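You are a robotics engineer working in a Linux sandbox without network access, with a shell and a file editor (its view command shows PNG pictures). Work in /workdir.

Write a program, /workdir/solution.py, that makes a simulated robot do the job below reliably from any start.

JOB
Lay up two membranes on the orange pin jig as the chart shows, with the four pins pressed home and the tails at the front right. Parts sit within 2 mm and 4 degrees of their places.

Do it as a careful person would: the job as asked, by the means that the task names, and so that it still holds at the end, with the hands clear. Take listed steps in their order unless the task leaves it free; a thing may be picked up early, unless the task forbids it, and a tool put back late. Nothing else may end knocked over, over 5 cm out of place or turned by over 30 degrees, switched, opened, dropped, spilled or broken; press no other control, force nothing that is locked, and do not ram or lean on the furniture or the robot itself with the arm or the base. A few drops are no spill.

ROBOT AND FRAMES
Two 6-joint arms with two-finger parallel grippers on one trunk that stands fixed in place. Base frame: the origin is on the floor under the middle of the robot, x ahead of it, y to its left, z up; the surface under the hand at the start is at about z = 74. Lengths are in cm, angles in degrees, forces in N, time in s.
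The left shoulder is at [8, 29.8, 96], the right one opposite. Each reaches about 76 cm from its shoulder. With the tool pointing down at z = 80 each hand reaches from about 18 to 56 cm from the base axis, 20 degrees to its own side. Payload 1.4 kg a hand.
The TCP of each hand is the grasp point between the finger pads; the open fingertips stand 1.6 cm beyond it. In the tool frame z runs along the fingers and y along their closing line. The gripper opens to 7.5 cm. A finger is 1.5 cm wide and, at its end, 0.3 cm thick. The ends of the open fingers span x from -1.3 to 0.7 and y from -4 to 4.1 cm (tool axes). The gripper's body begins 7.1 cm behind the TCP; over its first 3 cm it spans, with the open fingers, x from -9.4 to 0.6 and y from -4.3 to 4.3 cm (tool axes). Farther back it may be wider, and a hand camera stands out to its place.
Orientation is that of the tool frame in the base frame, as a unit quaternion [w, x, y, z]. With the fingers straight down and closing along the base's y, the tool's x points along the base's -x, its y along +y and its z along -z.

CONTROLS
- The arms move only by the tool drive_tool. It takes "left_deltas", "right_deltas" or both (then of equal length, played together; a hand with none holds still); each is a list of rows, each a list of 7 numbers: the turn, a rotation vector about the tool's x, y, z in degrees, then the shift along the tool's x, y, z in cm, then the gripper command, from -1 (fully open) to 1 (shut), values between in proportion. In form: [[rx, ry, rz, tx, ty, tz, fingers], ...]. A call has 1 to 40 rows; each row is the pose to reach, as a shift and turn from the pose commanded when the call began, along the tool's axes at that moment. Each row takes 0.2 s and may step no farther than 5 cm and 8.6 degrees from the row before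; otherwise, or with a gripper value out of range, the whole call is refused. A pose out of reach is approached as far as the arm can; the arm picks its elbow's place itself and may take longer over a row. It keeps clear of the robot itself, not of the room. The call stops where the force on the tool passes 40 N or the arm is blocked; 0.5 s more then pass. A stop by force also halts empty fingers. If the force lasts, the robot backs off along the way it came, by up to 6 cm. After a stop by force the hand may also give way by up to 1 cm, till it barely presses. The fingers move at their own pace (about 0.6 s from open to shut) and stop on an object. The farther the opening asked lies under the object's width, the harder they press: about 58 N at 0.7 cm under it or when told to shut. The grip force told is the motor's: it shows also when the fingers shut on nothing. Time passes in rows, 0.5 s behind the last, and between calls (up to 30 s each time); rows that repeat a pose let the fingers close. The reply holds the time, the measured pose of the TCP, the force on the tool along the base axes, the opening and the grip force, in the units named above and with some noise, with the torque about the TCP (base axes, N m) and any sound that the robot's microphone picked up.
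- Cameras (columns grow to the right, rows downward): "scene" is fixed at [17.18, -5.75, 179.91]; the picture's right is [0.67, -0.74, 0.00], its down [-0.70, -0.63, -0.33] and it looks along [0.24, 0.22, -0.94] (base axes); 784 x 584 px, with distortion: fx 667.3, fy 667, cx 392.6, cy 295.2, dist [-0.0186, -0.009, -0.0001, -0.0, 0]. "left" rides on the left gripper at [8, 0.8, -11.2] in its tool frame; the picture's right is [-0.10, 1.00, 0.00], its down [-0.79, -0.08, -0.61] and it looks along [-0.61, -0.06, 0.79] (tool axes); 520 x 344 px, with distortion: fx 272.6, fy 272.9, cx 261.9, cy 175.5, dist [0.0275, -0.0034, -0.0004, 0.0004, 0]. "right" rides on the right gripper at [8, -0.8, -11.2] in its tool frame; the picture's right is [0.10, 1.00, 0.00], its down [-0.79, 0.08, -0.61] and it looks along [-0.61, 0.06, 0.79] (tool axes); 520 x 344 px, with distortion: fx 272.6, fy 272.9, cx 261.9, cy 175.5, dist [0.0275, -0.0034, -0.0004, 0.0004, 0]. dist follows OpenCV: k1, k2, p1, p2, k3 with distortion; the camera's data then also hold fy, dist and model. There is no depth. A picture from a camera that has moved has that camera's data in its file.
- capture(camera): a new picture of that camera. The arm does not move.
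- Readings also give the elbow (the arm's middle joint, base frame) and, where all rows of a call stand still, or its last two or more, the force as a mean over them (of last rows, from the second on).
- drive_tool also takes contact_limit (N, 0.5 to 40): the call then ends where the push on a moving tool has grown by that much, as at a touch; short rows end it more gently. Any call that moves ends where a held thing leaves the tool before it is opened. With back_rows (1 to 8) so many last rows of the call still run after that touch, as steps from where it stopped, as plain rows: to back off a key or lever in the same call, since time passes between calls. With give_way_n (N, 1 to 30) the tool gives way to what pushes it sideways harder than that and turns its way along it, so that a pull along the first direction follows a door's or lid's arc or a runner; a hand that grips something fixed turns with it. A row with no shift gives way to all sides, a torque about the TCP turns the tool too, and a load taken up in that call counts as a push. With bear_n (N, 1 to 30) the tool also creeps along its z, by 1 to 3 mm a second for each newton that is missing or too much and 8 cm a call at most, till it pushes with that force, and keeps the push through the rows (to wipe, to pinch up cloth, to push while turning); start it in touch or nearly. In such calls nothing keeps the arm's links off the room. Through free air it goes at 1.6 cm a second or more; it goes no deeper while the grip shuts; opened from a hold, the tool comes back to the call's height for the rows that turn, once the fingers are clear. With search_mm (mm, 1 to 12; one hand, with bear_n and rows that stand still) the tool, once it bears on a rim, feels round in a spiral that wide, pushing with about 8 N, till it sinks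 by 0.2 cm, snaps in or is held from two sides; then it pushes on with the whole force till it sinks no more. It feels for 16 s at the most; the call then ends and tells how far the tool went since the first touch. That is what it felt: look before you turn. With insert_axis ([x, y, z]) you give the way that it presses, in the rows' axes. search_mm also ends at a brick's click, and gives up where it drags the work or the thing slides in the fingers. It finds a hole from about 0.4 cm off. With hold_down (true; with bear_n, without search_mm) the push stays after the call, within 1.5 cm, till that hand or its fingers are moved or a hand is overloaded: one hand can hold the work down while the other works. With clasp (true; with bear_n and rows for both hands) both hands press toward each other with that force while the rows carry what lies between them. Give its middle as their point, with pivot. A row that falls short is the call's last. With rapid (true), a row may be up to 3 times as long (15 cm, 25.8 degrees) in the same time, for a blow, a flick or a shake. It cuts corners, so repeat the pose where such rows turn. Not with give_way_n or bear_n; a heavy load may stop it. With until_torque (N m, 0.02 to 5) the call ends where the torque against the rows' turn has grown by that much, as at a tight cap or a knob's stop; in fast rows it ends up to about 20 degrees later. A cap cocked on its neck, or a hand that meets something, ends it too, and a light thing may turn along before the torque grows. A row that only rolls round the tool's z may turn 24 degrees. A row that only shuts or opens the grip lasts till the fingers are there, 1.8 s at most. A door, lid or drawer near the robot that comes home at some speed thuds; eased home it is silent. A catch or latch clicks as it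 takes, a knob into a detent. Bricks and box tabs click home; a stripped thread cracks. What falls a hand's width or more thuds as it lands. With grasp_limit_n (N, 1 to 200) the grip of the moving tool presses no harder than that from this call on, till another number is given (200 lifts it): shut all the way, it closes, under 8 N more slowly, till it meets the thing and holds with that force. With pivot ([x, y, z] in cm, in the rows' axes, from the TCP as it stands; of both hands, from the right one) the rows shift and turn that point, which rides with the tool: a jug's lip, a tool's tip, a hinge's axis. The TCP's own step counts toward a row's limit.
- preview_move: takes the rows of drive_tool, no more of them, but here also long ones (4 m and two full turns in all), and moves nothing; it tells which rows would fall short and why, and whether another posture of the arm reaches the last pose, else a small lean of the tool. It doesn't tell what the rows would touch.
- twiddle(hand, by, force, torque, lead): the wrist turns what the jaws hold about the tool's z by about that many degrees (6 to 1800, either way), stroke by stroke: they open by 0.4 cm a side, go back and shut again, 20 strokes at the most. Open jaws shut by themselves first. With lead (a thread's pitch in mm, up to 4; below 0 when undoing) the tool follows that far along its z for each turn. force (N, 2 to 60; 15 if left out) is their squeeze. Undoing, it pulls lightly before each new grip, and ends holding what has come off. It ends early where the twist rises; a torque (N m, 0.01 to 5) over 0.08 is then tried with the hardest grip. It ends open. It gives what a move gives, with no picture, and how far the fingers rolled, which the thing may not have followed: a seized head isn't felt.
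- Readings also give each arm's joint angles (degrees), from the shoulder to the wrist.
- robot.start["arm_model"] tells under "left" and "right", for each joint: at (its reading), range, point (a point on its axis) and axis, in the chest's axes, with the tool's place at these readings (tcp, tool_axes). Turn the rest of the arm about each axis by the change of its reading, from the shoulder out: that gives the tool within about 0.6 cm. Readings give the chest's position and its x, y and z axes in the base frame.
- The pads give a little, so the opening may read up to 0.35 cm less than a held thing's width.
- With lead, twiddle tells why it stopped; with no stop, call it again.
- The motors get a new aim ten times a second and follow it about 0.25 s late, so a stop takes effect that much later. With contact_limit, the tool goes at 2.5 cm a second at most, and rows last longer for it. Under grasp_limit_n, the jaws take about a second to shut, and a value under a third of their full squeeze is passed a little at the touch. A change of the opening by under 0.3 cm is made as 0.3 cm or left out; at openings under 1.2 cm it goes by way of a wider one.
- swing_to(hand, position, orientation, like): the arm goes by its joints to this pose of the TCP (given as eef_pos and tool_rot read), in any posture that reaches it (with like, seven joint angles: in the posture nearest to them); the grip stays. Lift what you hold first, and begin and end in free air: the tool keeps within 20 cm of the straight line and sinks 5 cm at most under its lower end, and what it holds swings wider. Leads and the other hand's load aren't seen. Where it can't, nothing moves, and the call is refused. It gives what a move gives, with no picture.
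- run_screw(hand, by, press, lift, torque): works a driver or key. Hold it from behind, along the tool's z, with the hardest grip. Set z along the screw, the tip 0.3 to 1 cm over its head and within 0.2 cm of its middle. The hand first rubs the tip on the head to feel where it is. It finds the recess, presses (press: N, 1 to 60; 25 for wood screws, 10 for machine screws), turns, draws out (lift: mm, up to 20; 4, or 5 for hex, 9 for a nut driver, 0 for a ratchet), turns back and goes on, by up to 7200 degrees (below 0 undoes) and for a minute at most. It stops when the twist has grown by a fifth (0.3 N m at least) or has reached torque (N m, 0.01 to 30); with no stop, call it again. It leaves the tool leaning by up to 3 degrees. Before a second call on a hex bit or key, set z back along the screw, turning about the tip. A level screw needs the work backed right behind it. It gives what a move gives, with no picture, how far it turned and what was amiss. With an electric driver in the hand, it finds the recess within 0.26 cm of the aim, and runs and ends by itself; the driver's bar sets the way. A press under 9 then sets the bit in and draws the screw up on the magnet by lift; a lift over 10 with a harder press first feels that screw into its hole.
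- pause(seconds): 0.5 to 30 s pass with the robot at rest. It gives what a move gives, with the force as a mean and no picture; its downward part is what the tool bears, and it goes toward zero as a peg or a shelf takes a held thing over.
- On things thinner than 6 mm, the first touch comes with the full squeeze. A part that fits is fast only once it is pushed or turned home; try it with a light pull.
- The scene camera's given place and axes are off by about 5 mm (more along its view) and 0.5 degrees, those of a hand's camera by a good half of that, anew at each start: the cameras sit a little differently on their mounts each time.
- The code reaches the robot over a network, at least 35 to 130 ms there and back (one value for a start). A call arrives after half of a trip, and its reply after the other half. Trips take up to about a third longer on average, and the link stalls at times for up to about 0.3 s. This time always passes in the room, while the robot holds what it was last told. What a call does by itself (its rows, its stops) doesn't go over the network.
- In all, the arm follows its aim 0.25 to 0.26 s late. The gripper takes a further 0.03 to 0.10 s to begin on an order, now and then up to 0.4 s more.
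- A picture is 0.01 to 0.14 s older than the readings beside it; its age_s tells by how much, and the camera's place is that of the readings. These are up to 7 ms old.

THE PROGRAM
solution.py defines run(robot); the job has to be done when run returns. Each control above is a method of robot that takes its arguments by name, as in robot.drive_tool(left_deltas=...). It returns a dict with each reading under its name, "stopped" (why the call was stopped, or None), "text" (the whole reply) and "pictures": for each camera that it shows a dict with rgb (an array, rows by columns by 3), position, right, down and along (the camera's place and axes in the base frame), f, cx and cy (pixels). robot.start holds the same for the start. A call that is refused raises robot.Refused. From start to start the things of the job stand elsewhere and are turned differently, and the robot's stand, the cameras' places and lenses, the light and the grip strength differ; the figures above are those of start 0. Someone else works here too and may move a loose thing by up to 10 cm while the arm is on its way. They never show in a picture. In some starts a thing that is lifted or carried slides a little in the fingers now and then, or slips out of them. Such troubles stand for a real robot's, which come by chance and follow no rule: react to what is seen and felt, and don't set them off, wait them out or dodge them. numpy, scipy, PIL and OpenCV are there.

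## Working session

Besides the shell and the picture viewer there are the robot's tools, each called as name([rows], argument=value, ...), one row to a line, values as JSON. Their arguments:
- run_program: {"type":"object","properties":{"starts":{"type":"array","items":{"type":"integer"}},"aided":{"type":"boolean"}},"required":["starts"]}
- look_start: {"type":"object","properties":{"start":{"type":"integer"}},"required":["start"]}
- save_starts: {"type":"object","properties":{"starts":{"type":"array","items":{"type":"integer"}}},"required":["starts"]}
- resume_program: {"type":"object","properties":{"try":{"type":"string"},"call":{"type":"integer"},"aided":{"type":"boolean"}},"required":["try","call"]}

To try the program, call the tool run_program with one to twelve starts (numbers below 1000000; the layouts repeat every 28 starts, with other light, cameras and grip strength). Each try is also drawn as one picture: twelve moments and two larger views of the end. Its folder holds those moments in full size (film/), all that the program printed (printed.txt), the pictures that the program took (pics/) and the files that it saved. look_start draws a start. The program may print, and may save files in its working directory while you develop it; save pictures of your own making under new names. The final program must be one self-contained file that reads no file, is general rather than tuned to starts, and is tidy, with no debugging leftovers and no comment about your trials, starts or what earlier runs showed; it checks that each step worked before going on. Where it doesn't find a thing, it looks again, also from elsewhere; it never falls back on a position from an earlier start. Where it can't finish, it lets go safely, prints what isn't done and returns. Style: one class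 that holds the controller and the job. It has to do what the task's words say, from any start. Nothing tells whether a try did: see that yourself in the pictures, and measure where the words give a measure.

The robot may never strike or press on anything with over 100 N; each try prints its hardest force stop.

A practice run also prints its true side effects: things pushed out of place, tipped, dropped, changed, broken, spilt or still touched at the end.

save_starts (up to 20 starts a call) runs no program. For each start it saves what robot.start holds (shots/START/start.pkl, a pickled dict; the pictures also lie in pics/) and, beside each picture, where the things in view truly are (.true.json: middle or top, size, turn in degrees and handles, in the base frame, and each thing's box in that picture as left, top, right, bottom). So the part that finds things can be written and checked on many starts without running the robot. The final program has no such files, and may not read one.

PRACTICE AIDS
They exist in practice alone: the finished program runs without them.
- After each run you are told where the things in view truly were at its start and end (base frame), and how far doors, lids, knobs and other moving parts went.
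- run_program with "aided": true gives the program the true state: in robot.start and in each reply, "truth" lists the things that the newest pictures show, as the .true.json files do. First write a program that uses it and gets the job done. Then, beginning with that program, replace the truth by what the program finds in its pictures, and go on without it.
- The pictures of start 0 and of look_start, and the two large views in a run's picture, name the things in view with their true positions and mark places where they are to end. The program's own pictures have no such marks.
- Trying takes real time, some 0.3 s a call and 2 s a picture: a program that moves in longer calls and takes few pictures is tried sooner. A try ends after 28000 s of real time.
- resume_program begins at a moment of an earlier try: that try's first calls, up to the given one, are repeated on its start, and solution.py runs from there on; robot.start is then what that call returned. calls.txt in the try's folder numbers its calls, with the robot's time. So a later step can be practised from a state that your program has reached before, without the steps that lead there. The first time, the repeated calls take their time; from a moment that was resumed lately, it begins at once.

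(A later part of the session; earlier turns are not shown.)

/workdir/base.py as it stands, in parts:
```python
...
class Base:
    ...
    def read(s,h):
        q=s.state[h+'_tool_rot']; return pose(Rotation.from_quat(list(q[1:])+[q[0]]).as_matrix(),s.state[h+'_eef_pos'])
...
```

```bash
cd /workdir && sed -n 1540,1900p final.py
```

```text
            self.let_go(hand, PIN_GAP)
            return
        foot = part.frame @ shift(plan.socket, 0, -PIN_DEPTH * (part.kind == "block"))
        held = inv(self.tool(hand)) @ foot
        held = shift(held[0, 3], 0, held[2, 3]) @ turn(y=np.degrees(np.arctan2(held[0, 2], held[2, 2])))
        spot = CLEAN_SPOTS[0] @ turn(z=self.pin_heading(hand, self.part("jig").frame @ CLEAN_SPOTS[0], plan.pitch)[1])
        hand.load, gripped = SimpleNamespace(kind="pin", frame=held, origin=spot @ inv(held)), self.tool(hand)
        self.rise(hand, 2.5)
        if hand.load and part.kind == "block" and self.block_hangs(hand, part, self.tool(hand) @ inv(gripped)):
            self.drive(hand, gripped, step=0.6, wait=1)
            self.let_go(hand, PIN_GAP)

    def block_hangs(self, hand, block, lift):
        """Whether the block has come up on a jammed pin that was lifted so."""
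        view = self.see(hand)
        fit = best_fit([find(view, "block", frame, (2, 2), [-8, -4, 0, 4, 8], MODELS["block"])
                        for frame in (block.frame, lift @ block.frame)])
        return bool(fit) and fit.fit > 0.5 and (view.pose @ fit.frame - block.frame)[2, 3] > 0.7

    def press_pin(self, hand, bush, pitch):
        """Feel the held pin into a bush and press it till it snaps home."""
        jig, pin = self.part("jig"), hand.load
        heading = self.pin_heading(hand, jig.frame @ bush, pitch)[1]
        spots = np.array(list(itertools.product(np.linspace(-0.5, 0.5, 21), repeat=2)))
        doubt = spots @ turn(z=heading)[:2, :2] / (0.22, 0.13)      # the jaws centre the pin in one direction only
        chances = 1 / (1 + (doubt ** 2).sum(1)) ** 2

        def over(spot, height):
            return jig.frame @ bush @ level(*spot, height, heading) @ inv(pin.frame)

        def touches():
            return self.state[hand.name + "_force"][2] > 20

        def look():
            if not (hand.load and self.measure(hand, jig)):
                return None
            place = (inv(jig.frame @ bush) @ self.tool(hand) @ pin.frame)[:3, 3]
            if place[2] > 0.15 and touches():       # the pin has slid out of the fingers a little
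                pin.frame, place[2] = pin.frame @ shift(z=-place[2]), 0
            return place

        self.travel(hand, over((0, 0), CARRY_Z - PLATE_Z))
        foot = look()
        if foot is None or norm(foot[:2]) > 3:
            return False
        for attempt in range(2 * TRIES):
            spot = spots[chances.argmax()]
            for height in (1.3, 0.5, 0.3, 0.25, 0.2, 0.2)[attempt > 0:]:
                if foot is None or foot[2] < -0.15 or (0.08 < foot[2] < 0.5 and norm(foot[:2] - spot) < 0.1):
                    break
                self.drive(hand, over(spot, height), step=1.5, wait=1)
                foot = look()
            for _ in range(2):
                if foot is not None and foot[2] > -0.15 and not touches():
                    self.drive(hand, over(spot, -0.35), step=0.3, wait=1)
                    foot = look()
            if foot is None:
                return False
            if foot[2] < -0.15 or attempt % 4 == 3:
                self.press(hand, PIN_PUSH, wait=9, search_mm=4 if foot[2] < -0.15 else 7)
                snapped = "snap" in self.state["text"]
                foot = look()
                if foot is None or snapped or foot[2] < 0.15 - PIN_DEPTH:
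                    return snapped
            chances *= 1 - 0.9 * np.exp(-((spots - foot[:2]) ** 2).sum(1) / 0.13 ** 2)
            self.rise(hand, 1.2 - foot[2])
            foot = look()
        return False

    def bring_pin(self, index):
        """Take a standing pin to a bush; True if it is home there."""
        plan = self.plan_pin(BUSHES[index])
        if plan is None:
            if not self.nudge_jig(self.nearer_hand(self.part("jig").frame @ BUSHES[index]).shoulder):
                raise RuntimeError("a pin is out of reach")
            return False
        hand = plan.hand
        self.take_pin(plan)
        if hand.load and self.press_pin(hand, BUSHES[index], plan.pitch):
            self.pins.append(index)
            self.let_go(hand, PIN_GAP)
            self.lost = None
        elif hand.load:
            self.put_down(hand)
            self.look_at(hand, self.part("jig"))
        return index in self.pins

    def set_pin(self, index):
        """Get a pin home in this bush, wherever it has to be fetched from."""
        for _ in range(3 * TRIES):
            for pin in self.known(*PINS):
                pin.misses += 1
                if pin.misses > 2:
                    self.forget(pin)
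                    self.lost = pin.frame
            if self.lost is not None or not (self.sockets or self.known(*PINS)):
                self.look_for_pin()
            elif self.known("fallen"):
                self.move_fallen(self.part("fallen"))
            elif self.bring_pin(index):
                return
        raise RuntimeError("a pin could not be set")

    # ------------------------------------------------------------ films

    def half(self, index):
        return self.part("jig").frame @ shift(*HALVES[index])

    def waiting(self, kind):
        """The halves on which a film of this kind comes next."""
        return [index for index, count in enumerate(self.laid) if count == LAYERS.index(kind)]

    def plan_lean(self, hand, place, grip):
        """The cost of the best lean of a film, held by `grip`, over a place, and that lean as a pose."""
        best = (np.inf, np.eye(4))
        for cost, roll, pitch in LEANS:
            lean = shift(y=HOLES[0][1]) @ turn(roll, pitch) @ shift(y=-HOLES[0][1])
            cost += 10 * max(0.0, dip(lean @ grip) - 1.2)
            if cost < best[0] and abs((lean @ grip)[2, 1]) < 0.27:
                cost += self.strain(hand, [place @ shift(z=height) @ lean @ grip for height in (1, 3)], FILM_GAP)
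                best = min(best, (cost, lean), key=lambda entry: entry[0])
        return best

    def plan_grip(self, hand, film, frame, grips, onward):
        """The easiest of these grips on a film at this pose; `onward` gives the cost of what follows a grip."""
        best = SimpleNamespace(cost=np.inf, film=film)
        for cost, x, depth, heading, pitch, roll in grips:
            if cost >= best.cost:
                break
            y, width = (TAIL_Y, TAIL_WIDTH) if x > 9 else (0, FILM_WIDTH)
            tool, gap = frame @ shift(y=y) @ grip_pose(x, 0, heading, pitch, roll), width + FILM_PLAY
            cost += self.strain(hand, [shift(z=height) @ tool for height in (-depth, 1.5)], gap)
            cost += 2 * max(0, film.tried.count(x) - 1)
            if cost >= best.cost or x > EXTENTS[film.kind][1]:
                continue
            rooms = np.minimum(self.room(tool, width, 0.1, film), self.room(tool, gap, 0.1, film) + 0.25)
            grounded, sink = rooms.min() < depth + 0.1, min(depth, *rooms)
            grip = shift(y=y) @ grip_pose(x, -sink, heading, pitch, roll)
            bites = -apply(grip, [(0, side * width / 2, 1.6) for side in (-1, 1)])[:, 2]
            if bites.min() < (-0.2 if grounded else 0.25):
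                continue
            hovering = np.minimum(0.3 - bites, rooms - sink - 0.15).max()   # neither under the edge nor on the ground
            cost += grounded + 20 * np.clip(hovering, 0, 0.3)
            if bites.min() < 0.25:          # a film that is pinched by the very tips has to be balanced
                cost += 1 + abs(x) + 6 * self.snags(tool, width)
            cost += 3 * (self.room(tool, gap, 0.8, film).min() < sink - 0.6)
            cost += onward(grip) if cost < best.cost else 0
            if cost < best.cost:
                best = SimpleNamespace(cost=cost, film=film, hand=hand, grip=grip, grounded=grounded,
                                       x=x, y=y, width=width)
        return best

    def snags(self, tool, width):
        """Whether a fingertip that shuts on a film of this width runs into the edge of a laid one."""
        tips = [(0, side * gap / 2, 1.6) for gap in (width + FILM_PLAY + 0.4, width - 0.4) for side in (-1, 1)]
        over = [covers("white", apply(inv(self.half(index)) @ tool, tips).T) for index in np.flatnonzero(self.laid)]
        return any((shut & ~wide).any() for wide, shut in np.reshape(over, (-1, 2, 2)))

    def plan_film(self, hand, film, index, frame):
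        """The easiest grip with which a hand can take a film from this pose to a half of the jig."""
        far = max(distance(place, hand.shoulder) for place in (frame, self.half(index))) > 70
        grips = [] if far or self.cover(film, frame) else LOOSE_GRIPS if film.loose else FILM_GRIPS
        plan = self.plan_grip(hand, film, frame, grips, lambda grip: self.plan_lean(hand, self.half(index), grip)[0])
        plan.index = index
        return plan

    def cover(self, film, frame):
        """The other film, if any, that hangs over a film at this pose."""
        for other in self.known(*LAYERS):
            points = apply(inv(other.frame) @ frame, FILM_POINTS).T
            if other is not film and (covers("white", points, -0.2) & (points[2] < -0.7)).sum() > 3:
                return other
        return None

    def plan_layer(self, kind):
        """The plan for the film of this kind that is to be laid next."""
        def plan(film, index):
            frame = self.settled(film, film.frame, 0.4 * film.loose)
            return min((self.plan_film(hand, film, index, frame) for hand in self.hands), key=lambda plan: plan.cost)

        def effort(plan):
            hand = self.hands[int(plan.film.frame[1, 3] < self.half(0)[1, 3])]
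            return plan.cost if np.isfinite(plan.cost) else 100 + distance(hand.shoulder, self.half(plan.index))

        choices = [[plan(film, index) for film, index in zip(self.known(kind), order)]
                   for order in itertools.permutations(self.waiting(kind))]
        plans = min(choices, key=lambda plans: sum(map(effort, plans)))
        return min(plans, key=lambda plan: (not plan.film.loose, plan.cost))

    def take_film(self, plan):
        """Grip a film by its long edges.  Where it lies on something, the fingertips slide over that."""
        hand, film = plan.hand, plan.film
        film.misses += 1
        film.tried.append(plan.x)
        if not self.approach(hand, film, shift(z=0.35 * plan.grounded) @ plan.grip, plan.width + FILM_PLAY):
            return
        if plan.grounded:
            self.shut_on_ground(hand, plan.width - FILM_STOP, FILM_SQUEEZE)
        else:
            self.drive(hand, width=plan.width - FILM_STOP, wait=3, grasp_limit_n=FILM_SQUEEZE)
        if not self.holds(hand, film.kind):
            self.let_go(hand, plan.width + FILM_PLAY)
            film.loose = True
            self.look_at(hand, film)
            return
        self.forget(film)
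        frame = inv(self.tool(hand)) @ film.frame
        frame = shift(y=-(frame @ shift(inv(frame)[0, 3], plan.y))[1, 3]) @ frame
        hand.load = SimpleNamespace(kind=film.kind, frame=frame, origin=self.tool(hand))
        self.see(hand)

    def thread_film(self, hand, index):
        """Line the held film up over a half and lower its holes onto the pins."""
        jig, film = self.part("jig"), hand.load

        def over(height):
            lean = self.plan_lean(hand, self.half(index), inv(film.frame))[1]
            return self.half(index) @ shift(z=height) @ lean @ inv(film.frame)

        def look():
            if hand.load and self.measure(hand, jig):
                return holes_off(inv(self.half(index)) @ self.tool(hand) @ film.frame)
            return None

        self.travel(hand, over(FILM_CARRY_Z - PLATE_Z))
        for attempt in range(TRIES):
            off = look()
            if off is None or off.aside > 4:
                return False
            if off.aside > 0.15 + 0.02 * attempt or off.lower > 3.1:
                self.drive(hand, over(2.7), step=1.5, wait=1)
                continue
            low = max(0.6, dip(shift(z=-PLATE_Z) @ over(0)) + 0.08)     # with the fingertips just over the jig
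            for _ in range(3):
                self.drive(hand, over(low), step=0.5, wait=1)
                off = look()
                if off is None:
                    return False
                if off.aside > 0.35 or off.upper < max(1.35, low + 0.2):
                    break
            if off.aside < 0.35 and off.upper < max(1.6, low + 0.25) + 0.03 * attempt:
                return True
            self.rise(hand, 2.3)
        return False

    def is_laid(self, view, film, index):
        """Whether the picture shows this film flat on the pins of a half, rather than perched on them."""
        kind, place = film.kind, self.part("jig").frame @ laid_pose(film.kind, index)
        fit = track(view, inv(view.pose) @ place, MODELS[kind], (3, 3, 2, 0.5, 0.5, 0.5), signed=False)
        if not (fit and kind_fits(view, fit.frame, kind) and tail_tint(view, fit.frame, kind) > TINTED):
            return False
        off, other = holes_off(inv(place) @ view.pose @ fit.frame), None
        if kind == "clear":         # the fit may be that of the spacer under it
            self.hide_others(view, film)
            yaws = np.arange(-20, 21, 4.0)
            other = find(view, kind, place @ shift(z=1), (4, 4), yaws, MODELS[kind], 20, signed=False)
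            film.frame = view.pose @ other.frame if other else film.frame
        laid = fit.fit > (0.5 if kind == "clear" else 0.72) and off.aside < 0.45 and off.upper < 0.8 and not other
        return laid

    def check_film(self, hand, film):
        """Look at a film that has left the hand.  It joins a stack if it lies flat on the pins."""
        for index in self.waiting(film.kind):
            for heading in (90, 60, 120) if distance(film.frame, self.half(index)) < 4 else ():
                jig, spot = self.part("jig"), self.half(index) @ shift(1.9, -2.5)
                view = self.view_of(hand, spot, wrap(heading - bearing(hand.arm, spot)), 12)
                view = view if self.measure(hand, jig, view) else self.look_at(hand, jig)
                if view and self.is_laid(view, film, index):
                    self.laid[index] += 1
                    self.forget(film)
                    return True
        self.look_at(hand, film)
        return False

    def lay_film(self, kind):
        """Bring one film of this kind onto a half that waits for it."""
        for _ in range(3 * TRIES):
            for hand, index in itertools.product(self.hands, self.waiting(kind)):       # a lost one may be on the jig
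                if self.lacking(kind) > 0 and self.check_film(hand, self.add(kind, self.half(index), loose=True)):
                    return
            if self.lacking(kind) > 0:
                self.look_around(kind)
            plan = self.plan_layer(kind)
            if self.ease(plan):
                continue
            if not np.isfinite(plan.cost):
                break
            hand = plan.hand
            self.take_film(plan)
            if hand.load:
                self.rise(hand, 2)
            for _ in range(3):
                if hand.load and self.thread_film(hand, plan.index):
                    self.let_go(hand, 6.6)
                elif hand.load:
                    self.look_at(hand, self.part("jig"))
            self.put_down(hand)
            if any(film.loose and self.check_film(hand, film) for film in self.known(kind)):
                return
        raise RuntimeError(f"a {kind} film could not be laid")

    # ------------------------------------------------------------ the whole job

    def prepare(self):
        """Find everything, and let each hand learn its error from the jig."""
        self.look_around("jig", "block", *LAYERS)
        for green in self.known("green"):
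            films = [min(self.known(kind), key=lambda film: distance(film.frame, green.frame)) for kind in LAYERS]
            middle = np.median([(inv(green.frame) @ film.frame)[1, 3] for film in films])
            rest = self.add("rest", green.frame @ shift(y=RIB_PITCH * round(middle / RIB_PITCH)))
            for film in films:
                place = inv(rest.frame) @ film.frame
                film.rib = level(0, RIB_PITCH * round(place[1, 3] / RIB_PITCH), 0, 180 * (place[0, 0] < 0))
                film.rest, film.loose = rest, distance(place, film.rib) > 6
            self.follow(green)
        for hand in self.hands[::-1]:
            for _ in range(3):
                if self.look_at(hand, self.part("jig")):
                    break
        self.wall = max(self.wall, apply(self.part("jig").frame, footprint("jig"))[:, 0].max() + 2)
        self.front = min(apply(part.frame, footprint(part.kind))[:, 0].min() for part in self.known("block", "rest"))

    def jig_is_turned(self):
        return abs(wrap(yaw_of(self.part("jig").frame) - JIG_YAW)) > 25

    def work(self):
        """The steps of the chart."""
        self.prepare()
        for index in range(len(BUSHES)):
            self.set_pin(index)
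        if self.jig_is_turned():
            self.turn_jig()
        for kind in LAYERS:
            while self.waiting(kind):
                self.lay_film(kind)
        if self.jig_is_turned():
            self.push_jig(level(*self.part("jig").frame[:3, 3], JIG_YAW))

    def left_to_do(self):
        """What the job still lacks, in words."""
        counts = {"pins to press home": len(BUSHES) - len(self.pins)}
        counts.update({f"{kind} films to lay": sum(count <= layer for count in self.laid)
                       for layer, kind in enumerate(LAYERS)})
        turning = ["the jig to turn"] if self.known("jig") and self.jig_is_turned() else []
        return [f"{what}: {count}" for what, count in counts.items() if count] + turning

    def run(self):
        """Do the job.  However it ends, set down what the hands hold and take them clear."""
        steps = [self.work] + [partial(step, hand) for step in (self.put_down, self.park) for hand in self.hands]
        for step in steps:
            try:
                step()
            except Exception as trouble:
                print("Stopped:", trouble)
        remaining = self.left_to_do()
        print("Not done: " + "; ".join(remaining) if remaining else "Done: both membranes are laid up.")


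def run(robot):
    MembraneJob(robot).run()
```

```bash
cd /workdir && cp final.py solution.py && python3 -c "import ast;ast.parse(open('solution.py').read())" && md5sum solution.py
```

```text
bb3b5ed7e39ee68337f4b3b43fd23dc1  solution.py
```

run_program(starts=[200,201,202,203,204,205,206,207,208,209,221,226])

```text
start 200: the program ran to its end; ended at 339 s after 273 calls; force stops 0; side effects: none; picture: runs/079_start200/film.png
truly, at the start (base frame, cm): pin jig middle [38.5, 19.0, 74.6], turned -90.0 degrees; clear keypad film middle [24.3, 49.3, 76.0], turned -107.0 degrees; green keypad film middle [32.9, 46.7, 76.0], turned -107.0 degrees; white spacer film middle [42.0, 45.9, 76.0], turned -107.0 degrees; white spacer film middle [33.4, -5.7, 76.0], turned -90.0 degrees; clear keypad film middle [42.5, -7.6, 76.0], turned -90.0 degrees; green keypad film middle [51.5, -7.5, 76.0], turned -90.0 degrees; register pin middle [23.8, 12.7, 75.7], turned -87.0 degrees; register pin middle [24.0, 9.3, 75.7], turned -87.0 degrees; register pin middle [24.2, 5.9, 75.7], turned -87.0 degrees; register pin middle [24.4, 2.5, 75.7], turned -87.0 degrees; film rest middle [33.4, 48.5, 75.0], turned -107.0 degrees; pin block middle [24.1, 7.6, 74.6], turned -87.0 degrees; digital scale middle [54.8, -65.0, 96.9], turned -90.0 degrees; film rest middle [42.4, -5.7, 75.0], turned -90.0 degrees; lay-up chart middle [66.3, 14.9, 87.3], turned -89.0 degrees
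truly, at the end (base frame, cm): pin jig middle [38.5, 19.0, 74.6], turned -90.0 degrees; clear keypad film middle [42.7, 18.3, 75.4], turned -90.0 degrees; green keypad film middle [42.7, 18.3, 75.2], turned -90.0 degrees; white spacer film middle [42.7, 20.2, 75.3], turned -90.0 degrees; white spacer film middle [34.4, 20.2, 75.3], turned -90.0 degrees; clear keypad film middle [34.3, 18.4, 75.4], turned -90.0 degrees; green keypad film middle [34.2, 18.4, 75.2], turned -90.0 degrees; register pin middle [35.6, 12.3, 75.7], turned -43.0 degrees; register pin middle [44.0, 12.3, 75.7], turned -34.0 degrees; register pin middle [35.6, 28.1, 75.7], turned -8.0 degrees; register pin middle [44.0, 28.1, 75.7], turned -19.0 degrees; film rest middle [33.4, 48.5, 75.0], turned -107.0 degrees; digital scale middle [54.8, -65.0, 96.9], turned -90.0 degrees
truly, parts that move: top tool chest drawer slides from 0 (shut) to 375 (open) mm: 0 at the start, 0 to 0 on the way, 0 at the end
Done: both membranes are laid up.

start 201: the program ran to its end; ended at 347 s after 283 calls; force stops 0; side effects: none; picture: runs/079_start201/film.png
truly, at the start (base frame, cm): pin jig middle [43.5, 9.0, 74.6], turned -90.0 degrees; clear keypad film middle [30.3, 38.9, 76.0], turned -104.0 degrees; green keypad film middle [39.0, 36.7, 76.0], turned -104.0 degrees; white spacer film middle [48.2, 36.4, 76.0], turned -104.0 degrees; white spacer film middle [41.0, -21.4, 76.0], turned -97.0 degrees; clear keypad film middle [49.7, -24.3, 76.0], turned -97.0 degrees; green keypad film middle [58.7, -25.4, 76.0], turned -97.0 degrees; register pin middle [28.6, 13.2, 75.7], turned -82.0 degrees; register pin middle [29.0, 9.8, 75.7], turned -82.0 degrees; register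 pin middle [29.5, 6.5, 75.7], turned -82.0 degrees; register pin middle [29.9, 3.1, 75.7], turned -82.0 degrees; pin block middle [29.3, 8.2, 74.6], turned -82.0 degrees; film rest middle [39.5, 38.6, 75.0], turned -104.0 degrees; lay-up chart middle [70.0, 14.4, 87.3], turned -94.0 degrees; film rest middle [50.0, -22.4, 75.0], turned -97.0 degrees; digital scale middle [59.8, -75.0, 96.9], turned -90.0 degrees
truly, at the end (base frame, cm): pin jig middle [43.5, 9.0, 74.6], turned -90.0 degrees; clear keypad film middle [47.8, 8.3, 75.4], turned -90.0 degrees; green keypad film middle [47.8, 8.3, 75.2], turned -90.0 degrees; white spacer film middle [47.8, 10.2, 75.3], turned -90.0 degrees; white spacer film middle [39.4, 10.2, 75.3], turned -90.0 degrees; clear keypad film middle [39.4, 8.3, 75.4], turned -90.0 degrees; green keypad film middle [39.3, 8.3, 75.2], turned -90.0 degrees; register pin middle [40.6, 2.3, 75.7], turned -70.0 degrees; register pin middle [49.1, 18.1, 75.7], turned -58.0 degrees; register pin middle [49.1, 2.3, 75.7], turned -70.0 degrees; register pin middle [40.7, 18.1, 75.7], turned -67.0 degrees; film rest middle [39.5, 38.5, 75.0], turned -104.0 degrees; film rest middle [47.5, -23.2, 75.0], turned -96.0 degrees; pin block middle [29.3, 8.2, 74.6], turned -82.0 degrees
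Done: both membranes are laid up.

start 202: the program ran to its end; ended at 410 s after 301 calls; force stops 0; side effects: none; picture: runs/079_start202/film.png
truly, at the start (base frame, cm): pin jig middle [43.5, 14.0, 74.6], turned -90.0 degrees; clear keypad film middle [33.2, 44.3, 76.0], turned -89.0 degrees; green keypad film middle [42.2, 44.5, 76.0], turned -89.0 degrees; white spacer film middle [51.1, 46.5, 76.0], turned -89.0 degrees; white spacer film middle [34.5, -20.9, 76.0], turned -64.0 degrees; clear keypad film middle [43.4, -18.7, 76.0], turned -64.0 degrees; green keypad film middle [51.5, -14.8, 76.0], turned -64.0 degrees; register pin middle [28.5, 17.7, 75.7], turned -98.0 degrees; register pin middle [28.0, 14.3, 75.7], turned -98.0 degrees; register pin middle [27.6, 10.9, 75.7], turned -98.0 degrees; register pin middle [27.1, 7.5, 75.7], turned -98.0 degrees; pin block middle [27.8, 12.6, 74.6], turned -98.0 degrees; film rest middle [42.6, -17.0, 75.0], turned -64.0 degrees; film rest middle [42.2, 46.4, 75.0], turned -89.0 degrees; lay-up chart middle [70.8, 15.6, 87.3], turned -91.0 degrees
truly, at the end (base frame, cm): pin jig middle [43.5, 14.0, 74.6], turned -90.0 degrees; clear keypad film middle [47.7, 13.3, 75.4], turned -90.0 degrees; green keypad film middle [47.7, 13.3, 75.2], turned -90.0 degrees; white spacer film middle [47.7, 15.1, 75.3], turned -90.0 degrees; white spacer film middle [39.4, 15.2, 75.3], turned -90.0 degrees; clear keypad film middle [39.4, 13.2, 75.4], turned -90.0 degrees; green keypad film middle [39.3, 13.3, 75.2], turned -90.0 degrees; register pin middle [49.0, 23.1, 75.7], turned -63.0 degrees; register pin middle [49.0, 7.3, 75.7], turned -74.0 degrees; register pin middle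 [40.6, 23.1, 75.7], turned -53.0 degrees; register pin middle [40.6, 7.3, 75.7], turned -68.0 degrees; film rest middle [42.2, 46.4, 75.0], turned -89.0 degrees; film rest middle [42.6, -17.0, 75.0], turned -64.0 degrees; pin block middle [27.7, 12.6, 74.6], turned -98.0 degrees; digital scale tare button middle [51.2, -75.5, 97.9], slid to -0.0 (shut 0.0, open 0.2); door lever middle [3.9, 82.2, 102.1], turned to -0.0 degrees (shut 0.0, open 40.0)
truly, parts that move: door lever turns from 0 (shut) to 40 (open) degrees: -0 at the start, -0 to -0 on the way, -0 at the end; digital scale tare button slides from 0 (shut) to 2 (open) mm: -0 at the start, -0 to -0 on the way, -0 at the end
Done: both membranes are laid up.

start 203: the program ran to its end; ended at 502 s after 404 calls; force stops 0; side effects: none; picture: runs/079_start203/film.png
truly, at the start (base frame, cm): pin jig middle [48.5, 9.0, 74.6], turned -90.0 degrees; clear keypad film middle [34.5, 42.4, 76.0], turned -118.0 degrees; green keypad film middle [42.5, 38.1, 76.0], turned -118.0 degrees; white spacer film middle [51.3, 35.5, 76.0], turned -118.0 degrees; white spacer film middle [36.9, -19.0, 76.0], turned -92.0 degrees; clear keypad film middle [45.8, -21.3, 76.0], turned -92.0 degrees; green keypad film middle [54.8, -21.7, 76.0], turned -92.0 degrees; register pin middle [33.3, 16.1, 75.7], turned -102.0 degrees; register pin middle [32.6, 12.8, 75.7], turned -102.0 degrees; register pin middle [31.9, 9.5, 75.7], turned -102.0 degrees; register pin middle [31.2, 6.1, 75.7], turned -102.0 degrees; pin block middle [32.3, 11.1, 74.6], turned -102.0 degrees; film rest middle [45.9, -19.4, 75.0], turned -92.0 degrees; film rest middle [43.4, 39.8, 75.0], turned -118.0 degrees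; lay-up chart middle [72.6, 11.0, 87.3], turned -82.0 degrees
truly, at the end (base frame, cm): pin jig middle [49.3, 8.7, 74.6], turned -90.0 degrees; clear keypad film middle [53.5, 7.9, 75.4], turned -90.0 degrees; green keypad film middle [53.5, 8.0, 75.2], turned -90.0 degrees; white spacer film middle [53.5, 9.9, 75.3], turned -90.0 degrees; white spacer film middle [45.0, 9.9, 75.3], turned -90.0 degrees; clear keypad film middle [45.1, 8.0, 75.4], turned -90.0 degrees; green keypad film middle [45.1, 8.0, 75.2], turned -90.0 degrees; register pin middle [54.8, 17.8, 75.7], turned -104.0 degrees; register pin middle [54.8, 2.0, 75.7], turned -102.0 degrees; register pin middle [46.4, 17.8, 75.7], turned -109.0 degrees; register pin middle [46.4, 2.0, 75.7], turned 153.0 degrees; film rest middle [43.4, 39.8, 75.0], turned -118.0 degrees; film rest middle [45.9, -19.4, 75.0], turned -92.0 degrees; pin block middle [32.4, 11.2, 74.6], turned -102.0 degrees
Done: both membranes are laid up.

start 204: the program ran to its end; ended at 330 s after 260 calls; force stops 0; side effects: none; picture: runs/079_start204/film.png
truly, at the start (base frame, cm): pin jig middle [43.5, -1.0, 74.6], turned -90.0 degrees; clear keypad film middle [34.3, 27.7, 76.0], turned -101.0 degrees; green keypad film middle [43.1, 26.1, 76.0], turned -101.0 degrees; white spacer film middle [52.3, 26.3, 76.0], turned -101.0 degrees; white spacer film middle [28.7, -26.7, 76.0], turned -93.0 degrees; clear keypad film middle [37.6, -29.0, 76.0], turned -93.0 degrees; green keypad film middle [46.6, -29.5, 76.0], turned -93.0 degrees; register pin middle [30.8, 8.0, 75.7], turned -91.0 degrees; register pin middle [30.7, 4.6, 75.7], turned -91.0 degrees; register pin middle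 [30.7, 1.2, 75.7], turned -91.0 degrees; register pin middle [30.7, -2.2, 75.7], turned -91.0 degrees; film rest middle [37.7, -27.1, 75.0], turned -93.0 degrees; pin block middle [30.7, 2.9, 74.6], turned -91.0 degrees; film rest middle [43.5, 27.9, 75.0], turned -101.0 degrees; lay-up chart middle [69.9, -0.6, 87.3], turned -88.0 degrees
truly, at the end (base frame, cm): pin jig middle [43.5, -1.0, 74.6], turned -90.0 degrees; clear keypad film middle [47.7, -1.7, 75.4], turned -90.0 degrees; green keypad film middle [39.3, -1.7, 75.2], turned -90.0 degrees; white spacer film middle [47.8, 0.2, 75.3], turned -90.0 degrees; white spacer film middle [39.3, 0.2, 75.3], turned -90.0 degrees; clear keypad film middle [39.3, -1.7, 75.4], turned -90.0 degrees; green keypad film middle [47.7, -1.7, 75.2], turned -90.0 degrees; register pin middle [40.6, 8.1, 75.7], turned -97.0 degrees; register pin middle [49.0, 8.1, 75.7], turned -118.0 degrees; register pin middle [40.6, -7.7, 75.7], turned -97.0 degrees; register pin middle [49.0, -7.7, 75.7], turned -97.0 degrees; film rest middle [37.7, -27.1, 75.0], turned -93.0 degrees; film rest middle [43.5, 27.9, 75.0], turned -101.0 degrees
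Done: both membranes are laid up.

start 205: the program ran to its end; ended at 405 s after 339 calls; force stops 0; side effects: none; picture: runs/079_start205/film.png
truly, at the start (base frame, cm): pin jig middle [51.5, 10.2, 74.6], turned -80.0 degrees; clear keypad film middle [38.5, 37.1, 76.0], turned -86.0 degrees; green keypad film middle [47.5, 37.7, 76.0], turned -86.0 degrees; white spacer film middle [56.4, 40.2, 76.0], turned -86.0 degrees; white spacer film middle [39.1, -19.0, 76.0], turned -87.0 degrees; clear keypad film middle [48.1, -20.4, 76.0], turned -87.0 degrees; green keypad film middle [57.1, -19.9, 76.0], turned -87.0 degrees; register pin middle [35.5, 5.4, 75.7], turned -92.0 degrees; register pin middle [35.4, 2.0, 75.7], turned -92.0 degrees; register pin middle [35.3, -1.4, 75.7], turned -92.0 degrees; register pin middle [35.2, -4.8, 75.7], turned -92.0 degrees; pin block middle [35.4, 0.3, 74.6], turned -92.0 degrees; film rest middle [48.0, -18.5, 75.0], turned -87.0 degrees; film rest middle [47.4, 39.6, 75.0], turned -86.0 degrees
truly, at the end (base frame, cm): pin jig middle [51.5, 10.1, 74.6], turned -80.0 degrees; clear keypad film middle [55.7, 10.2, 75.4], turned -80.0 degrees; green keypad film middle [55.8, 10.2, 75.2], turned -80.0 degrees; white spacer film middle [47.2, 10.6, 75.3], turned -80.0 degrees; white spacer film middle [55.4, 12.1, 75.3], turned -80.0 degrees; clear keypad film middle [47.5, 8.7, 75.4], turned -80.0 degrees; green keypad film middle [47.5, 8.7, 75.2], turned -80.0 degrees; register pin middle [58.1, 4.5, 75.7], turned -106.0 degrees; register pin middle [55.3, 20.1, 75.7], turned -103.0 degrees; register pin middle [47.0, 18.6, 75.7], turned -105.0 degrees; register pin middle [49.8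, 3.0, 75.7], turned -115.0 degrees; film rest middle [47.4, 39.6, 75.0], turned -86.0 degrees; door lever middle [8.9, 77.2, 102.1], turned to -0.0 degrees (shut 0.0, open 40.0); film rest middle [45.7, -19.0, 75.0], turned -87.0 degrees
truly, parts that move: door lever turns from 0 (shut) to 40 (open) degrees: -0 at the start, -0 to -0 on the way, -0 at the end
Done: both membranes are laid up.

start 206: the program ran to its end; ended at 380 s after 309 calls; force stops 0; side effects: none; picture: runs/079_start206/film.png
truly, at the start (base frame, cm): pin jig middle [43.5, 14.0, 74.6], turned -90.0 degrees; clear keypad film middle [29.0, 45.5, 76.0], turned -103.0 degrees; green keypad film middle [37.8, 43.4, 76.0], turned -103.0 degrees; white spacer film middle [47.0, 43.2, 76.0], turned -103.0 degrees; white spacer film middle [37.0, -12.4, 76.0], turned -124.0 degrees; clear keypad film middle [43.4, -19.0, 76.0], turned -124.0 degrees; green keypad film middle [50.8, -24.1, 76.0], turned -124.0 degrees; register pin middle [30.0, 21.5, 75.7], turned -96.0 degrees; register pin middle [29.6, 18.1, 75.7], turned -96.0 degrees; register pin middle [29.2, 14.7, 75.7], turned -96.0 degrees; register pin middle [28.9, 11.4, 75.7], turned -96.0 degrees; pin block middle [29.4, 16.4, 74.6], turned -96.0 degrees; film rest middle [38.2, 45.2, 75.0], turned -103.0 degrees; film rest middle [44.5, -17.5, 75.0], turned -124.0 degrees; lay-up chart middle [68.7, 18.9, 87.3], turned -95.0 degrees; digital scale middle [59.8, -70.0, 96.9], turned -90.0 degrees
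truly, at the end (base frame, cm): pin jig middle [43.5, 14.0, 74.6], turned -90.0 degrees; clear keypad film middle [47.7, 13.3, 75.4], turned -90.0 degrees; green keypad film middle [47.7, 13.3, 75.2], turned -90.0 degrees; white spacer film middle [47.7, 15.2, 75.3], turned -90.0 degrees; white spacer film middle [39.4, 15.2, 75.3], turned -90.0 degrees; clear keypad film middle [39.4, 13.3, 75.4], turned -90.0 degrees; green keypad film middle [39.4, 13.3, 75.2], turned -90.0 degrees; register pin middle [49.0, 23.1, 75.7], turned -105.0 degrees; register pin middle [49.0, 7.3, 75.7], turned -77.0 degrees; register pin middle [40.6, 23.1, 75.7], turned -58.0 degrees; register pin middle [40.6, 7.3, 75.7], turned -76.0 degrees; film rest middle [38.2, 45.2, 75.0], turned -103.0 degrees; pin block middle [29.3, 16.3, 74.6], turned -96.0 degrees; film rest middle [44.5, -17.5, 75.0], turned -124.0 degrees; digital scale middle [59.8, -70.0, 96.9], turned -90.0 degrees; door lever middle [3.9, 82.2, 102.1], turned to -0.0 degrees (shut 0.0, open 40.0)
truly, parts that move: door lever turns from 0 (shut) to 40 (open) degrees: -0 at the start, -0 to -0 on the way, -0 at the end
Done: both membranes are laid up.

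start 207: the program ran to its end; ended at 387 s after 299 calls; force stops 0; side effects: none; picture: runs/079_start207/film.png
truly, at the start (base frame, cm): pin jig middle [43.5, 14.0, 74.6], turned -90.0 degrees; clear keypad film middle [28.2, 40.8, 76.0], turned -81.0 degrees; green keypad film middle [37.1, 42.3, 76.0], turned -81.0 degrees; white spacer film middle [45.7, 45.6, 76.0], turned -81.0 degrees; white spacer film middle [32.5, -10.6, 76.0], turned -116.0 degrees; clear keypad film middle [39.8, -16.3, 76.0], turned -116.0 degrees; green keypad film middle [47.9, -20.2, 76.0], turned -116.0 degrees; register pin middle [26.6, 23.0, 75.7], turned -90.0 degrees; register pin middle [26.6, 19.6, 75.7], turned -90.0 degrees; register pin middle [26.6, 16.2, 75.7], turned -90.0 degrees; register pin middle [26.6, 12.8, 75.7], turned -90.0 degrees; film rest middle [40.6, -14.6, 75.0], turned -116.0 degrees; pin block middle [26.6, 17.9, 74.6], turned -90.0 degrees; film rest middle [36.8, 44.2, 75.0], turned -81.0 degrees
truly, at the end (base frame, cm): pin jig middle [43.5, 14.0, 74.6], turned -90.0 degrees; clear keypad film middle [47.7, 13.3, 75.4], turned -90.0 degrees; green keypad film middle [47.7, 13.2, 75.2], turned -90.0 degrees; white spacer film middle [47.7, 15.2, 75.3], turned -90.0 degrees; white spacer film middle [39.4, 15.2, 75.3], turned -90.0 degrees; clear keypad film middle [39.3, 13.3, 75.4], turned -90.0 degrees; green keypad film middle [39.4, 13.3, 75.2], turned -90.0 degrees; register pin middle [40.6, 23.1, 75.7], turned -100.0 degrees; register pin middle [40.6, 7.3, 75.7], turned -111.0 degrees; register pin middle [49.0, 23.1, 75.7], turned -35.0 degrees; register pin middle [49.0, 7.3, 75.7], turned -47.0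 degrees; film rest middle [36.8, 44.2, 75.0], turned -81.0 degrees; pin block middle [26.6, 18.0, 74.6], turned -90.0 degrees; film rest middle [40.6, -14.6, 75.0], turned -116.0 degrees
truly, parts that move: door lever turns from 0 (shut) to 40 (open) degrees: -0 at the start, -0 to -0 on the way, -0 at the end
Done: both membranes are laid up.

start 208: the program ran to its end; ended at 373 s after 304 calls; force stops 0; side effects: none; picture: runs/079_start208/film.png
truly, at the start (base frame, cm): pin jig middle [48.5, 4.0, 74.6], turned -90.0 degrees; clear keypad film middle [32.8, 30.9, 76.0], turned -91.0 degrees; green keypad film middle [41.8, 30.8, 76.0], turned -91.0 degrees; white spacer film middle [50.8, 32.6, 76.0], turned -91.0 degrees; white spacer film middle [34.7, -25.1, 76.0], turned -100.0 degrees; clear keypad film middle [43.3, -28.5, 76.0], turned -100.0 degrees; green keypad film middle [52.1, -30.1, 76.0], turned -100.0 degrees; register pin middle [31.5, 7.1, 75.7], turned -94.0 degrees; register pin middle [31.3, 3.7, 75.7], turned -94.0 degrees; register pin middle [31.1, 0.3, 75.7], turned -94.0 degrees; register pin middle [30.9, -3.1, 75.7], turned -94.0 degrees; pin block middle [31.2, 2.0, 74.6], turned -94.0 degrees; film rest middle [43.6, -26.7, 75.0], turned -100.0 degrees; film rest middle [41.8, 32.7, 75.0], turned -91.0 degrees; lay-up chart middle [71.3, 14.8, 87.3], turned -87.0 degrees
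truly, at the end (base frame, cm): pin jig middle [48.5, 4.0, 74.6], turned -90.0 degrees; clear keypad film middle [52.7, 3.3, 75.4], turned -90.0 degrees; green keypad film middle [52.8, 3.3, 75.2], turned -90.0 degrees; white spacer film middle [52.8, 5.2, 75.3], turned -90.0 degrees; white spacer film middle [44.4, 5.2, 75.3], turned -90.0 degrees; clear keypad film middle [44.3, 3.3, 75.4], turned -90.0 degrees; green keypad film middle [44.3, 3.2, 75.2], turned -90.0 degrees; register pin middle [54.0, 13.1, 75.7], turned -88.0 degrees; register pin middle [54.0, -2.7, 75.7], turned -81.0 degrees; register pin middle [45.6, 13.1, 75.7], turned -114.0 degrees; register pin middle [45.6, -2.7, 75.7], turned -61.0 degrees; film rest middle [41.8, 32.7, 75.0], turned -91.0 degrees; film rest middle [43.6, -26.7, 75.0], turned -100.0 degrees
Done: both membranes are laid up.

start 209: the program ran to its end; ended at 363 s after 284 calls; force stops 0; side effects: none; picture: runs/079_start209/film.png
truly, at the start (base frame, cm): pin jig middle [48.5, 4.0, 74.6], turned -90.0 degrees; clear keypad film middle [39.0, 32.7, 76.0], turned -75.0 degrees; green keypad film middle [47.7, 35.0, 76.0], turned -75.0 degrees; white spacer film middle [55.9, 39.2, 76.0], turned -75.0 degrees; white spacer film middle [35.2, -30.6, 76.0], turned -71.0 degrees; clear keypad film middle [44.4, -29.5, 76.0], turned -71.0 degrees; green keypad film middle [52.9, -26.6, 76.0], turned -71.0 degrees; register pin middle [32.8, 11.4, 75.7], turned -82.0 degrees; register pin middle [33.3, 8.1, 75.7], turned -82.0 degrees; register pin middle [33.8, 4.7, 75.7], turned -82.0 degrees; register pin middle [34.2, 1.4, 75.7], turned -82.0 degrees; pin block middle [33.5,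 6.4, 74.6], turned -82.0 degrees; film rest middle [43.7, -27.7, 75.0], turned -71.0 degrees; film rest middle [47.2, 36.9, 75.0], turned -75.0 degrees
truly, at the end (base frame, cm): pin jig middle [48.5, 4.0, 74.6], turned -90.0 degrees; clear keypad film middle [52.7, 3.3, 75.4], turned -90.0 degrees; green keypad film middle [52.7, 3.2, 75.2], turned -90.0 degrees; white spacer film middle [52.7, 5.2, 75.3], turned -90.0 degrees; white spacer film middle [44.3, 5.2, 75.3], turned -90.0 degrees; clear keypad film middle [44.3, 3.3, 75.4], turned -90.0 degrees; green keypad film middle [44.3, 3.3, 75.2], turned -90.0 degrees; register pin middle [54.0, 13.1, 75.7], turned -112.0 degrees; register pin middle [45.6, 13.1, 75.7], turned -124.0 degrees; register pin middle [45.6, -2.7, 75.7], turned -66.0 degrees; register pin middle [54.0, -2.7, 75.7], turned -74.0 degrees; film rest middle [47.2, 36.9, 75.0], turned -75.0 degrees; film rest middle [43.7, -27.7, 75.0], turned -71.0 degrees
Done: both membranes are laid up.

start 221: the program ran to its end; ended at 695 s after 531 calls; force stops 0; side effects: none; picture: runs/079_start221/film.png
truly, at the start (base frame, cm): pin jig middle [47.1, 5.0, 74.6], turned 92.0 degrees; clear keypad film middle [34.7, 33.6, 76.0], turned -89.0 degrees; green keypad film middle [43.7, 33.7, 76.0], turned -89.0 degrees; white spacer film middle [52.7, 35.7, 76.0], turned -89.0 degrees; white spacer film middle [35.6, -22.4, 76.0], turned -82.0 degrees; clear keypad film middle [44.8, -23.0, 76.0], turned -82.0 degrees; green keypad film middle [53.7, -21.7, 76.0], turned -82.0 degrees; register pin middle [34.0, 9.5, 75.5], turned -38.0 degrees; register pin middle [33.2, 0.4, 75.7], turned -86.0 degrees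; register pin middle [33.4, -3.0, 75.7], turned -86.0 degrees; register pin middle [33.7, -6.4, 75.7], turned -86.0 degrees; pin block middle [33.3, -1.3, 74.6], turned -86.0 degrees; film rest middle [44.6, -21.1, 75.0], turned -82.0 degrees; film rest middle [43.7, 35.6, 75.0], turned -89.0 degrees
truly, at the end (base frame, cm): pin jig middle [46.1, 5.4, 74.6], turned -92.0 degrees; clear keypad film middle [50.3, 4.6, 75.4], turned -92.0 degrees; green keypad film middle [50.2, 4.5, 75.2], turned -92.0 degrees; white spacer film middle [50.4, 6.5, 75.3], turned -92.0 degrees; white spacer film middle [42.0, 6.9, 75.3], turned -92.0 degrees; clear keypad film middle [41.9, 4.9, 75.4], turned -93.0 degrees; green keypad film middle [41.8, 5.0, 75.2], turned -92.0 degrees; register pin middle [42.9, -1.1, 75.7], turned 151.0 degrees; register pin middle [51.3, -1.5, 75.7], turned 68.0 degrees; register pin middle [43.6, 14.6, 75.7], turned 104.0 degrees; register pin middle [52.0, 14.3, 75.7], turned 113.0 degrees; film rest middle [43.7, 35.6, 75.0], turned -89.0 degrees; film rest middle [44.6, -21.1, 75.0], turned -82.0 degrees
Done: both membranes are laid up.

start 226: the program ran to its end; ended at 874 s after 655 calls; force stops 0; side effects: none; picture: runs/079_start226/film.png
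truly, at the start (base frame, cm): pin jig middle [52.9, 2.2, 74.6], turned 103.0 degrees; clear keypad film middle [37.5, 29.6, 76.0], turned -83.0 degrees; green keypad film middle [46.4, 30.6, 76.0], turned -83.0 degrees; white spacer film middle [55.2, 33.6, 76.0], turned -83.0 degrees; white spacer film middle [33.4, -27.0, 76.0], turned -83.0 degrees; clear keypad film middle [42.6, -27.8, 76.0], turned -83.0 degrees; green keypad film middle [51.5, -26.7, 76.0], turned -83.0 degrees; register pin middle [32.2, 10.4, 75.7], turned -82.0 degrees; register pin middle [32.7, 7.1, 75.7], turned -82.0 degrees; register pin middle [33.2, 3.7, 75.7], turned -82.0 degrees; register pin middle [36.8, -9.1, 75.5], turned -173.0 degrees; pin block middle [32.9, 5.4, 74.6], turned -82.0 degrees; film rest middle [46.2, 32.5, 75.0], turned -83.0 degrees; film rest middle [42.3, -25.9, 75.0], turned -83.0 degrees
truly, at the end (base frame, cm): pin jig middle [50.5, 3.4, 74.6], turned -86.0 degrees; clear keypad film middle [54.7, 3.0, 75.4], turned -87.0 degrees; green keypad film middle [54.7, 3.0, 75.2], turned -86.0 degrees; white spacer film middle [54.6, 4.9, 75.3], turned -86.0 degrees; white spacer film middle [46.2, 4.4, 75.3], turned -86.0 degrees; clear keypad film middle [46.3, 2.5, 75.4], turned -86.0 degrees; green keypad film middle [46.4, 2.5, 75.2], turned -86.0 degrees; register pin middle [56.4, -2.9, 75.7], turned 53.0 degrees; register pin middle [47.0, 12.3, 75.7], turned 104.0 degrees; register pin middle [55.4, 12.8, 75.7], turned 109.0 degrees; register pin middle [48.0, -3.4, 75.7], turned 29.0 degrees; film rest middle [46.2, 32.5, 75.0], turned -83.0 degrees; door lever middle [8.9, 72.2, 102.1], turned to -0.0 degrees (shut 0.0, open 40.0); film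 rest middle [42.3, -25.9, 75.0], turned -83.0 degrees
truly, parts that move: door lever turns from 0 (shut) to 40 (open) degrees: -0 at the start, -0 to -0 on the way, -0 at the end
Done: both membranes are laid up.
```

```bash
cd /workdir && ls runs/079_start203 && head -c 1500 runs/079_start203/calls.txt && echo && for d in runs/079_*; do echo $d $(grep -ci "thud" $d/calls.txt) $(grep -ci "left the tool\|leaves\|slip" $d/calls.txt); done; cut -c1-200 runs/079_*/calls.txt | sed 's/[-0-9.]\+/N/g' | sort | uniq -c | sort -rn | head -30
```

```text
calls.txt
film
film.png
pics
printed.txt
solution.py
1 2.5 s drive_tool
2 5.3 s drive_tool
3 5.4 s capture
4 14.4 s drive_tool
5 15.2 s drive_tool
6 15.3 s capture
7 19.0 s drive_tool
8 22.2 s drive_tool
9 22.4 s capture
10 24.4 s drive_tool
11 24.5 s capture
12 26.4 s drive_tool
13 26.6 s capture
14 28.1 s drive_tool
15 28.2 s capture
16 30.1 s drive_tool
17 30.2 s capture
18 31.7 s drive_tool
19 31.8 s capture
20 33.0 s drive_tool
21 34.8 s drive_tool
22 34.9 s capture
23 36.4 s drive_tool
24 36.5 s capture
25 37.7 s drive_tool
26 37.8 s capture
27 39.5 s drive_tool
28 39.6 s capture
29 43.5 s drive_tool
30 43.6 s capture
31 45.7 s drive_tool
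32 46.9 s drive_tool
33 48.0 s drive_tool
34 50.0 s drive_tool
35 50.1 s capture
36 52.2 s drive_tool
37 52.3 s capture
38 53.9 s drive_tool
39 54.0 s capture
40 55.9 s drive_tool
41 56.0 s capture
42 57.5 s drive_tool
43 57.6 s capture
44 58.9 s drive_tool
45 60.9 s drive_tool
46 61.0 s capture
47 62.5 s drive_tool
48 62.6 s capture
49 63.8 s drive_tool
50 63.9 s capture
51 65.1 s drive_tool
52 65.2 s capture
53 66.5 s drive_tool
54 66.6 s capture
55 68.0 s drive_tool
56 68.1 s capture
57 69.5 s drive_tool
58 69.6 s capture
59 70.8 s drive_tool
60 70.9 s capture
61 72.1 s drive_tool
62 72.2 s capture
63 73.9 s drive_tool
64 74.0 s capture
65 75.6 s drive_tool
66 75.7 s capture
67 77.0 s drive_tool
68 77.0 s capture
69 78.3 s drive_tool
70 78.4 s capture
71 79.7 s drive_tool
72 79.8 s capture
73 81.4 s drive_tool
74 81.5 s capture
75 82.9 s drive_tool
76 83.0 s capture
77 84.3 s drive_to
runs/079_start200 0 0
runs/079_start201 0 0
runs/079_start202 0 0
runs/079_start203 0 0
runs/079_start204 0 0
runs/079_start205 0 0
runs/079_start206 0 0
runs/079_start207 0 0
runs/079_start208 0 0
runs/079_start209 0 0
runs/079_start221 0 0
runs/079_start226 0 0
   2590 N N s drive_tool
   1652 N N s capture
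```

View /workdir/runs/079_start203/film.png

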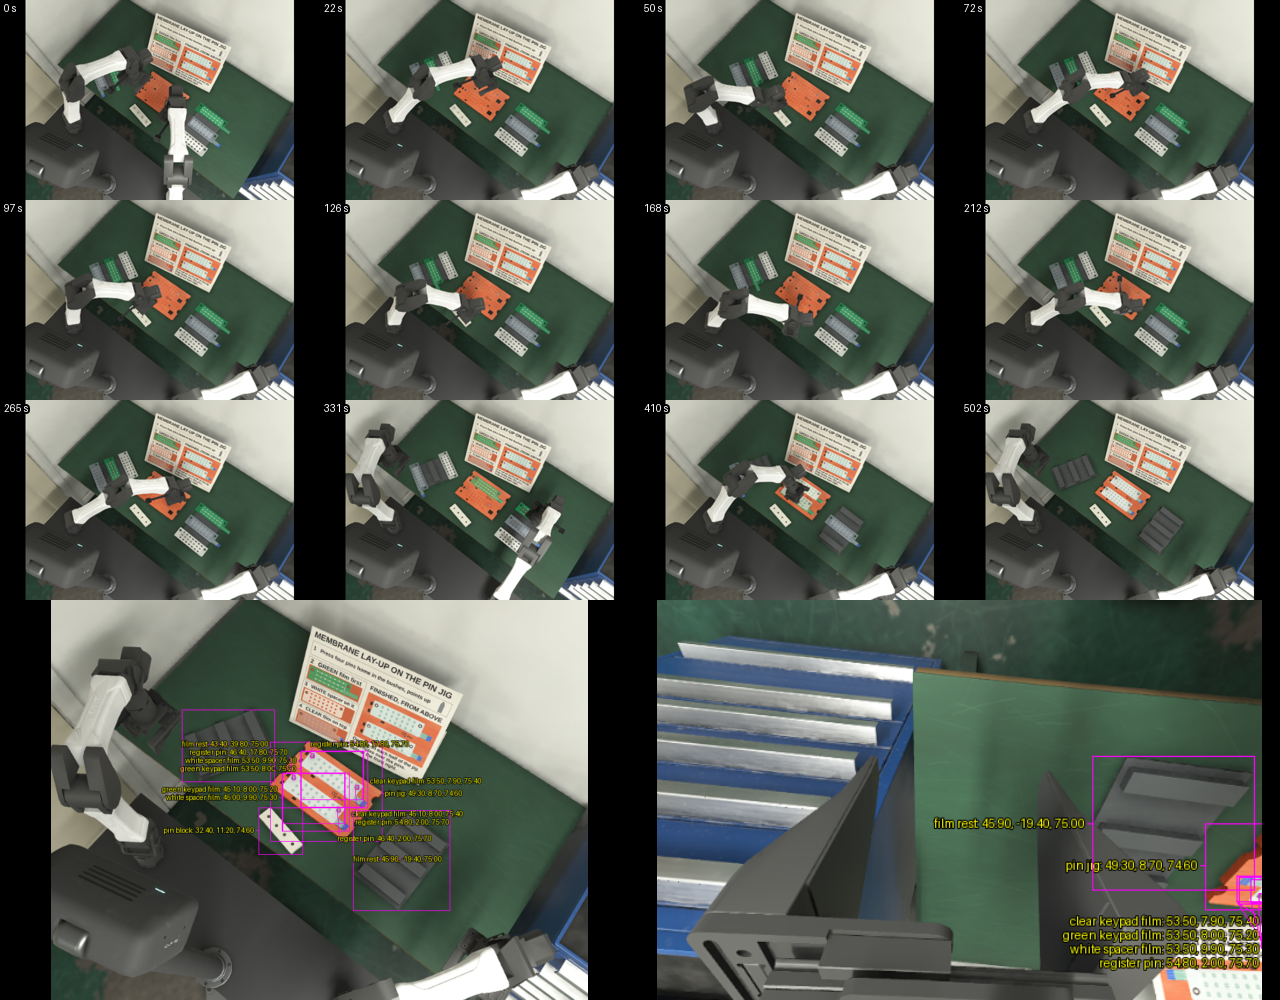

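```bash
cd /workdir && ls runs/079_start203/pics | head -8; ls runs/079_start203/pics | wc -l; cat > sheet.py <<'EOF'
import sys, glob, cv2, numpy as np, os
run, a, b, step, cols, scale = sys.argv[1], int(sys.argv[2]), int(sys.argv[3]), int(sys.argv[4]), int(sys.argv[5]), float(sys.argv[6])
fs = sorted(f for f in glob.glob(f'runs/{run}/pics/*.png') + glob.glob(f'runs/{run}/pics/*.jpg'))[a:b:step]
ims = []
for f in fs:
    im = cv2.resize(cv2.imread(f), (int(520*scale), int(344*scale)), interpolation=cv2.INTER_AREA)
    cv2.putText(im, os.path.basename(f)[:-4], (2, 12), 0, 0.4, (0, 255, 255), 1)
    ims.append(im)
while len(ims) % cols: ims.append(0*ims[0])
cv2.imwrite('pics/a.png', np.vstack([np.hstack(ims[i:i+cols]) for i in range(0, len(ims), cols)]))
EOF
python3 sheet.py 079_start203 14 86 2 6 0.45
```

```text
000_left.json
000_left.png
000_right.json
000_right.png
000_scene.json
000_scene.png
004_scene.json
004_scene.png
322
```

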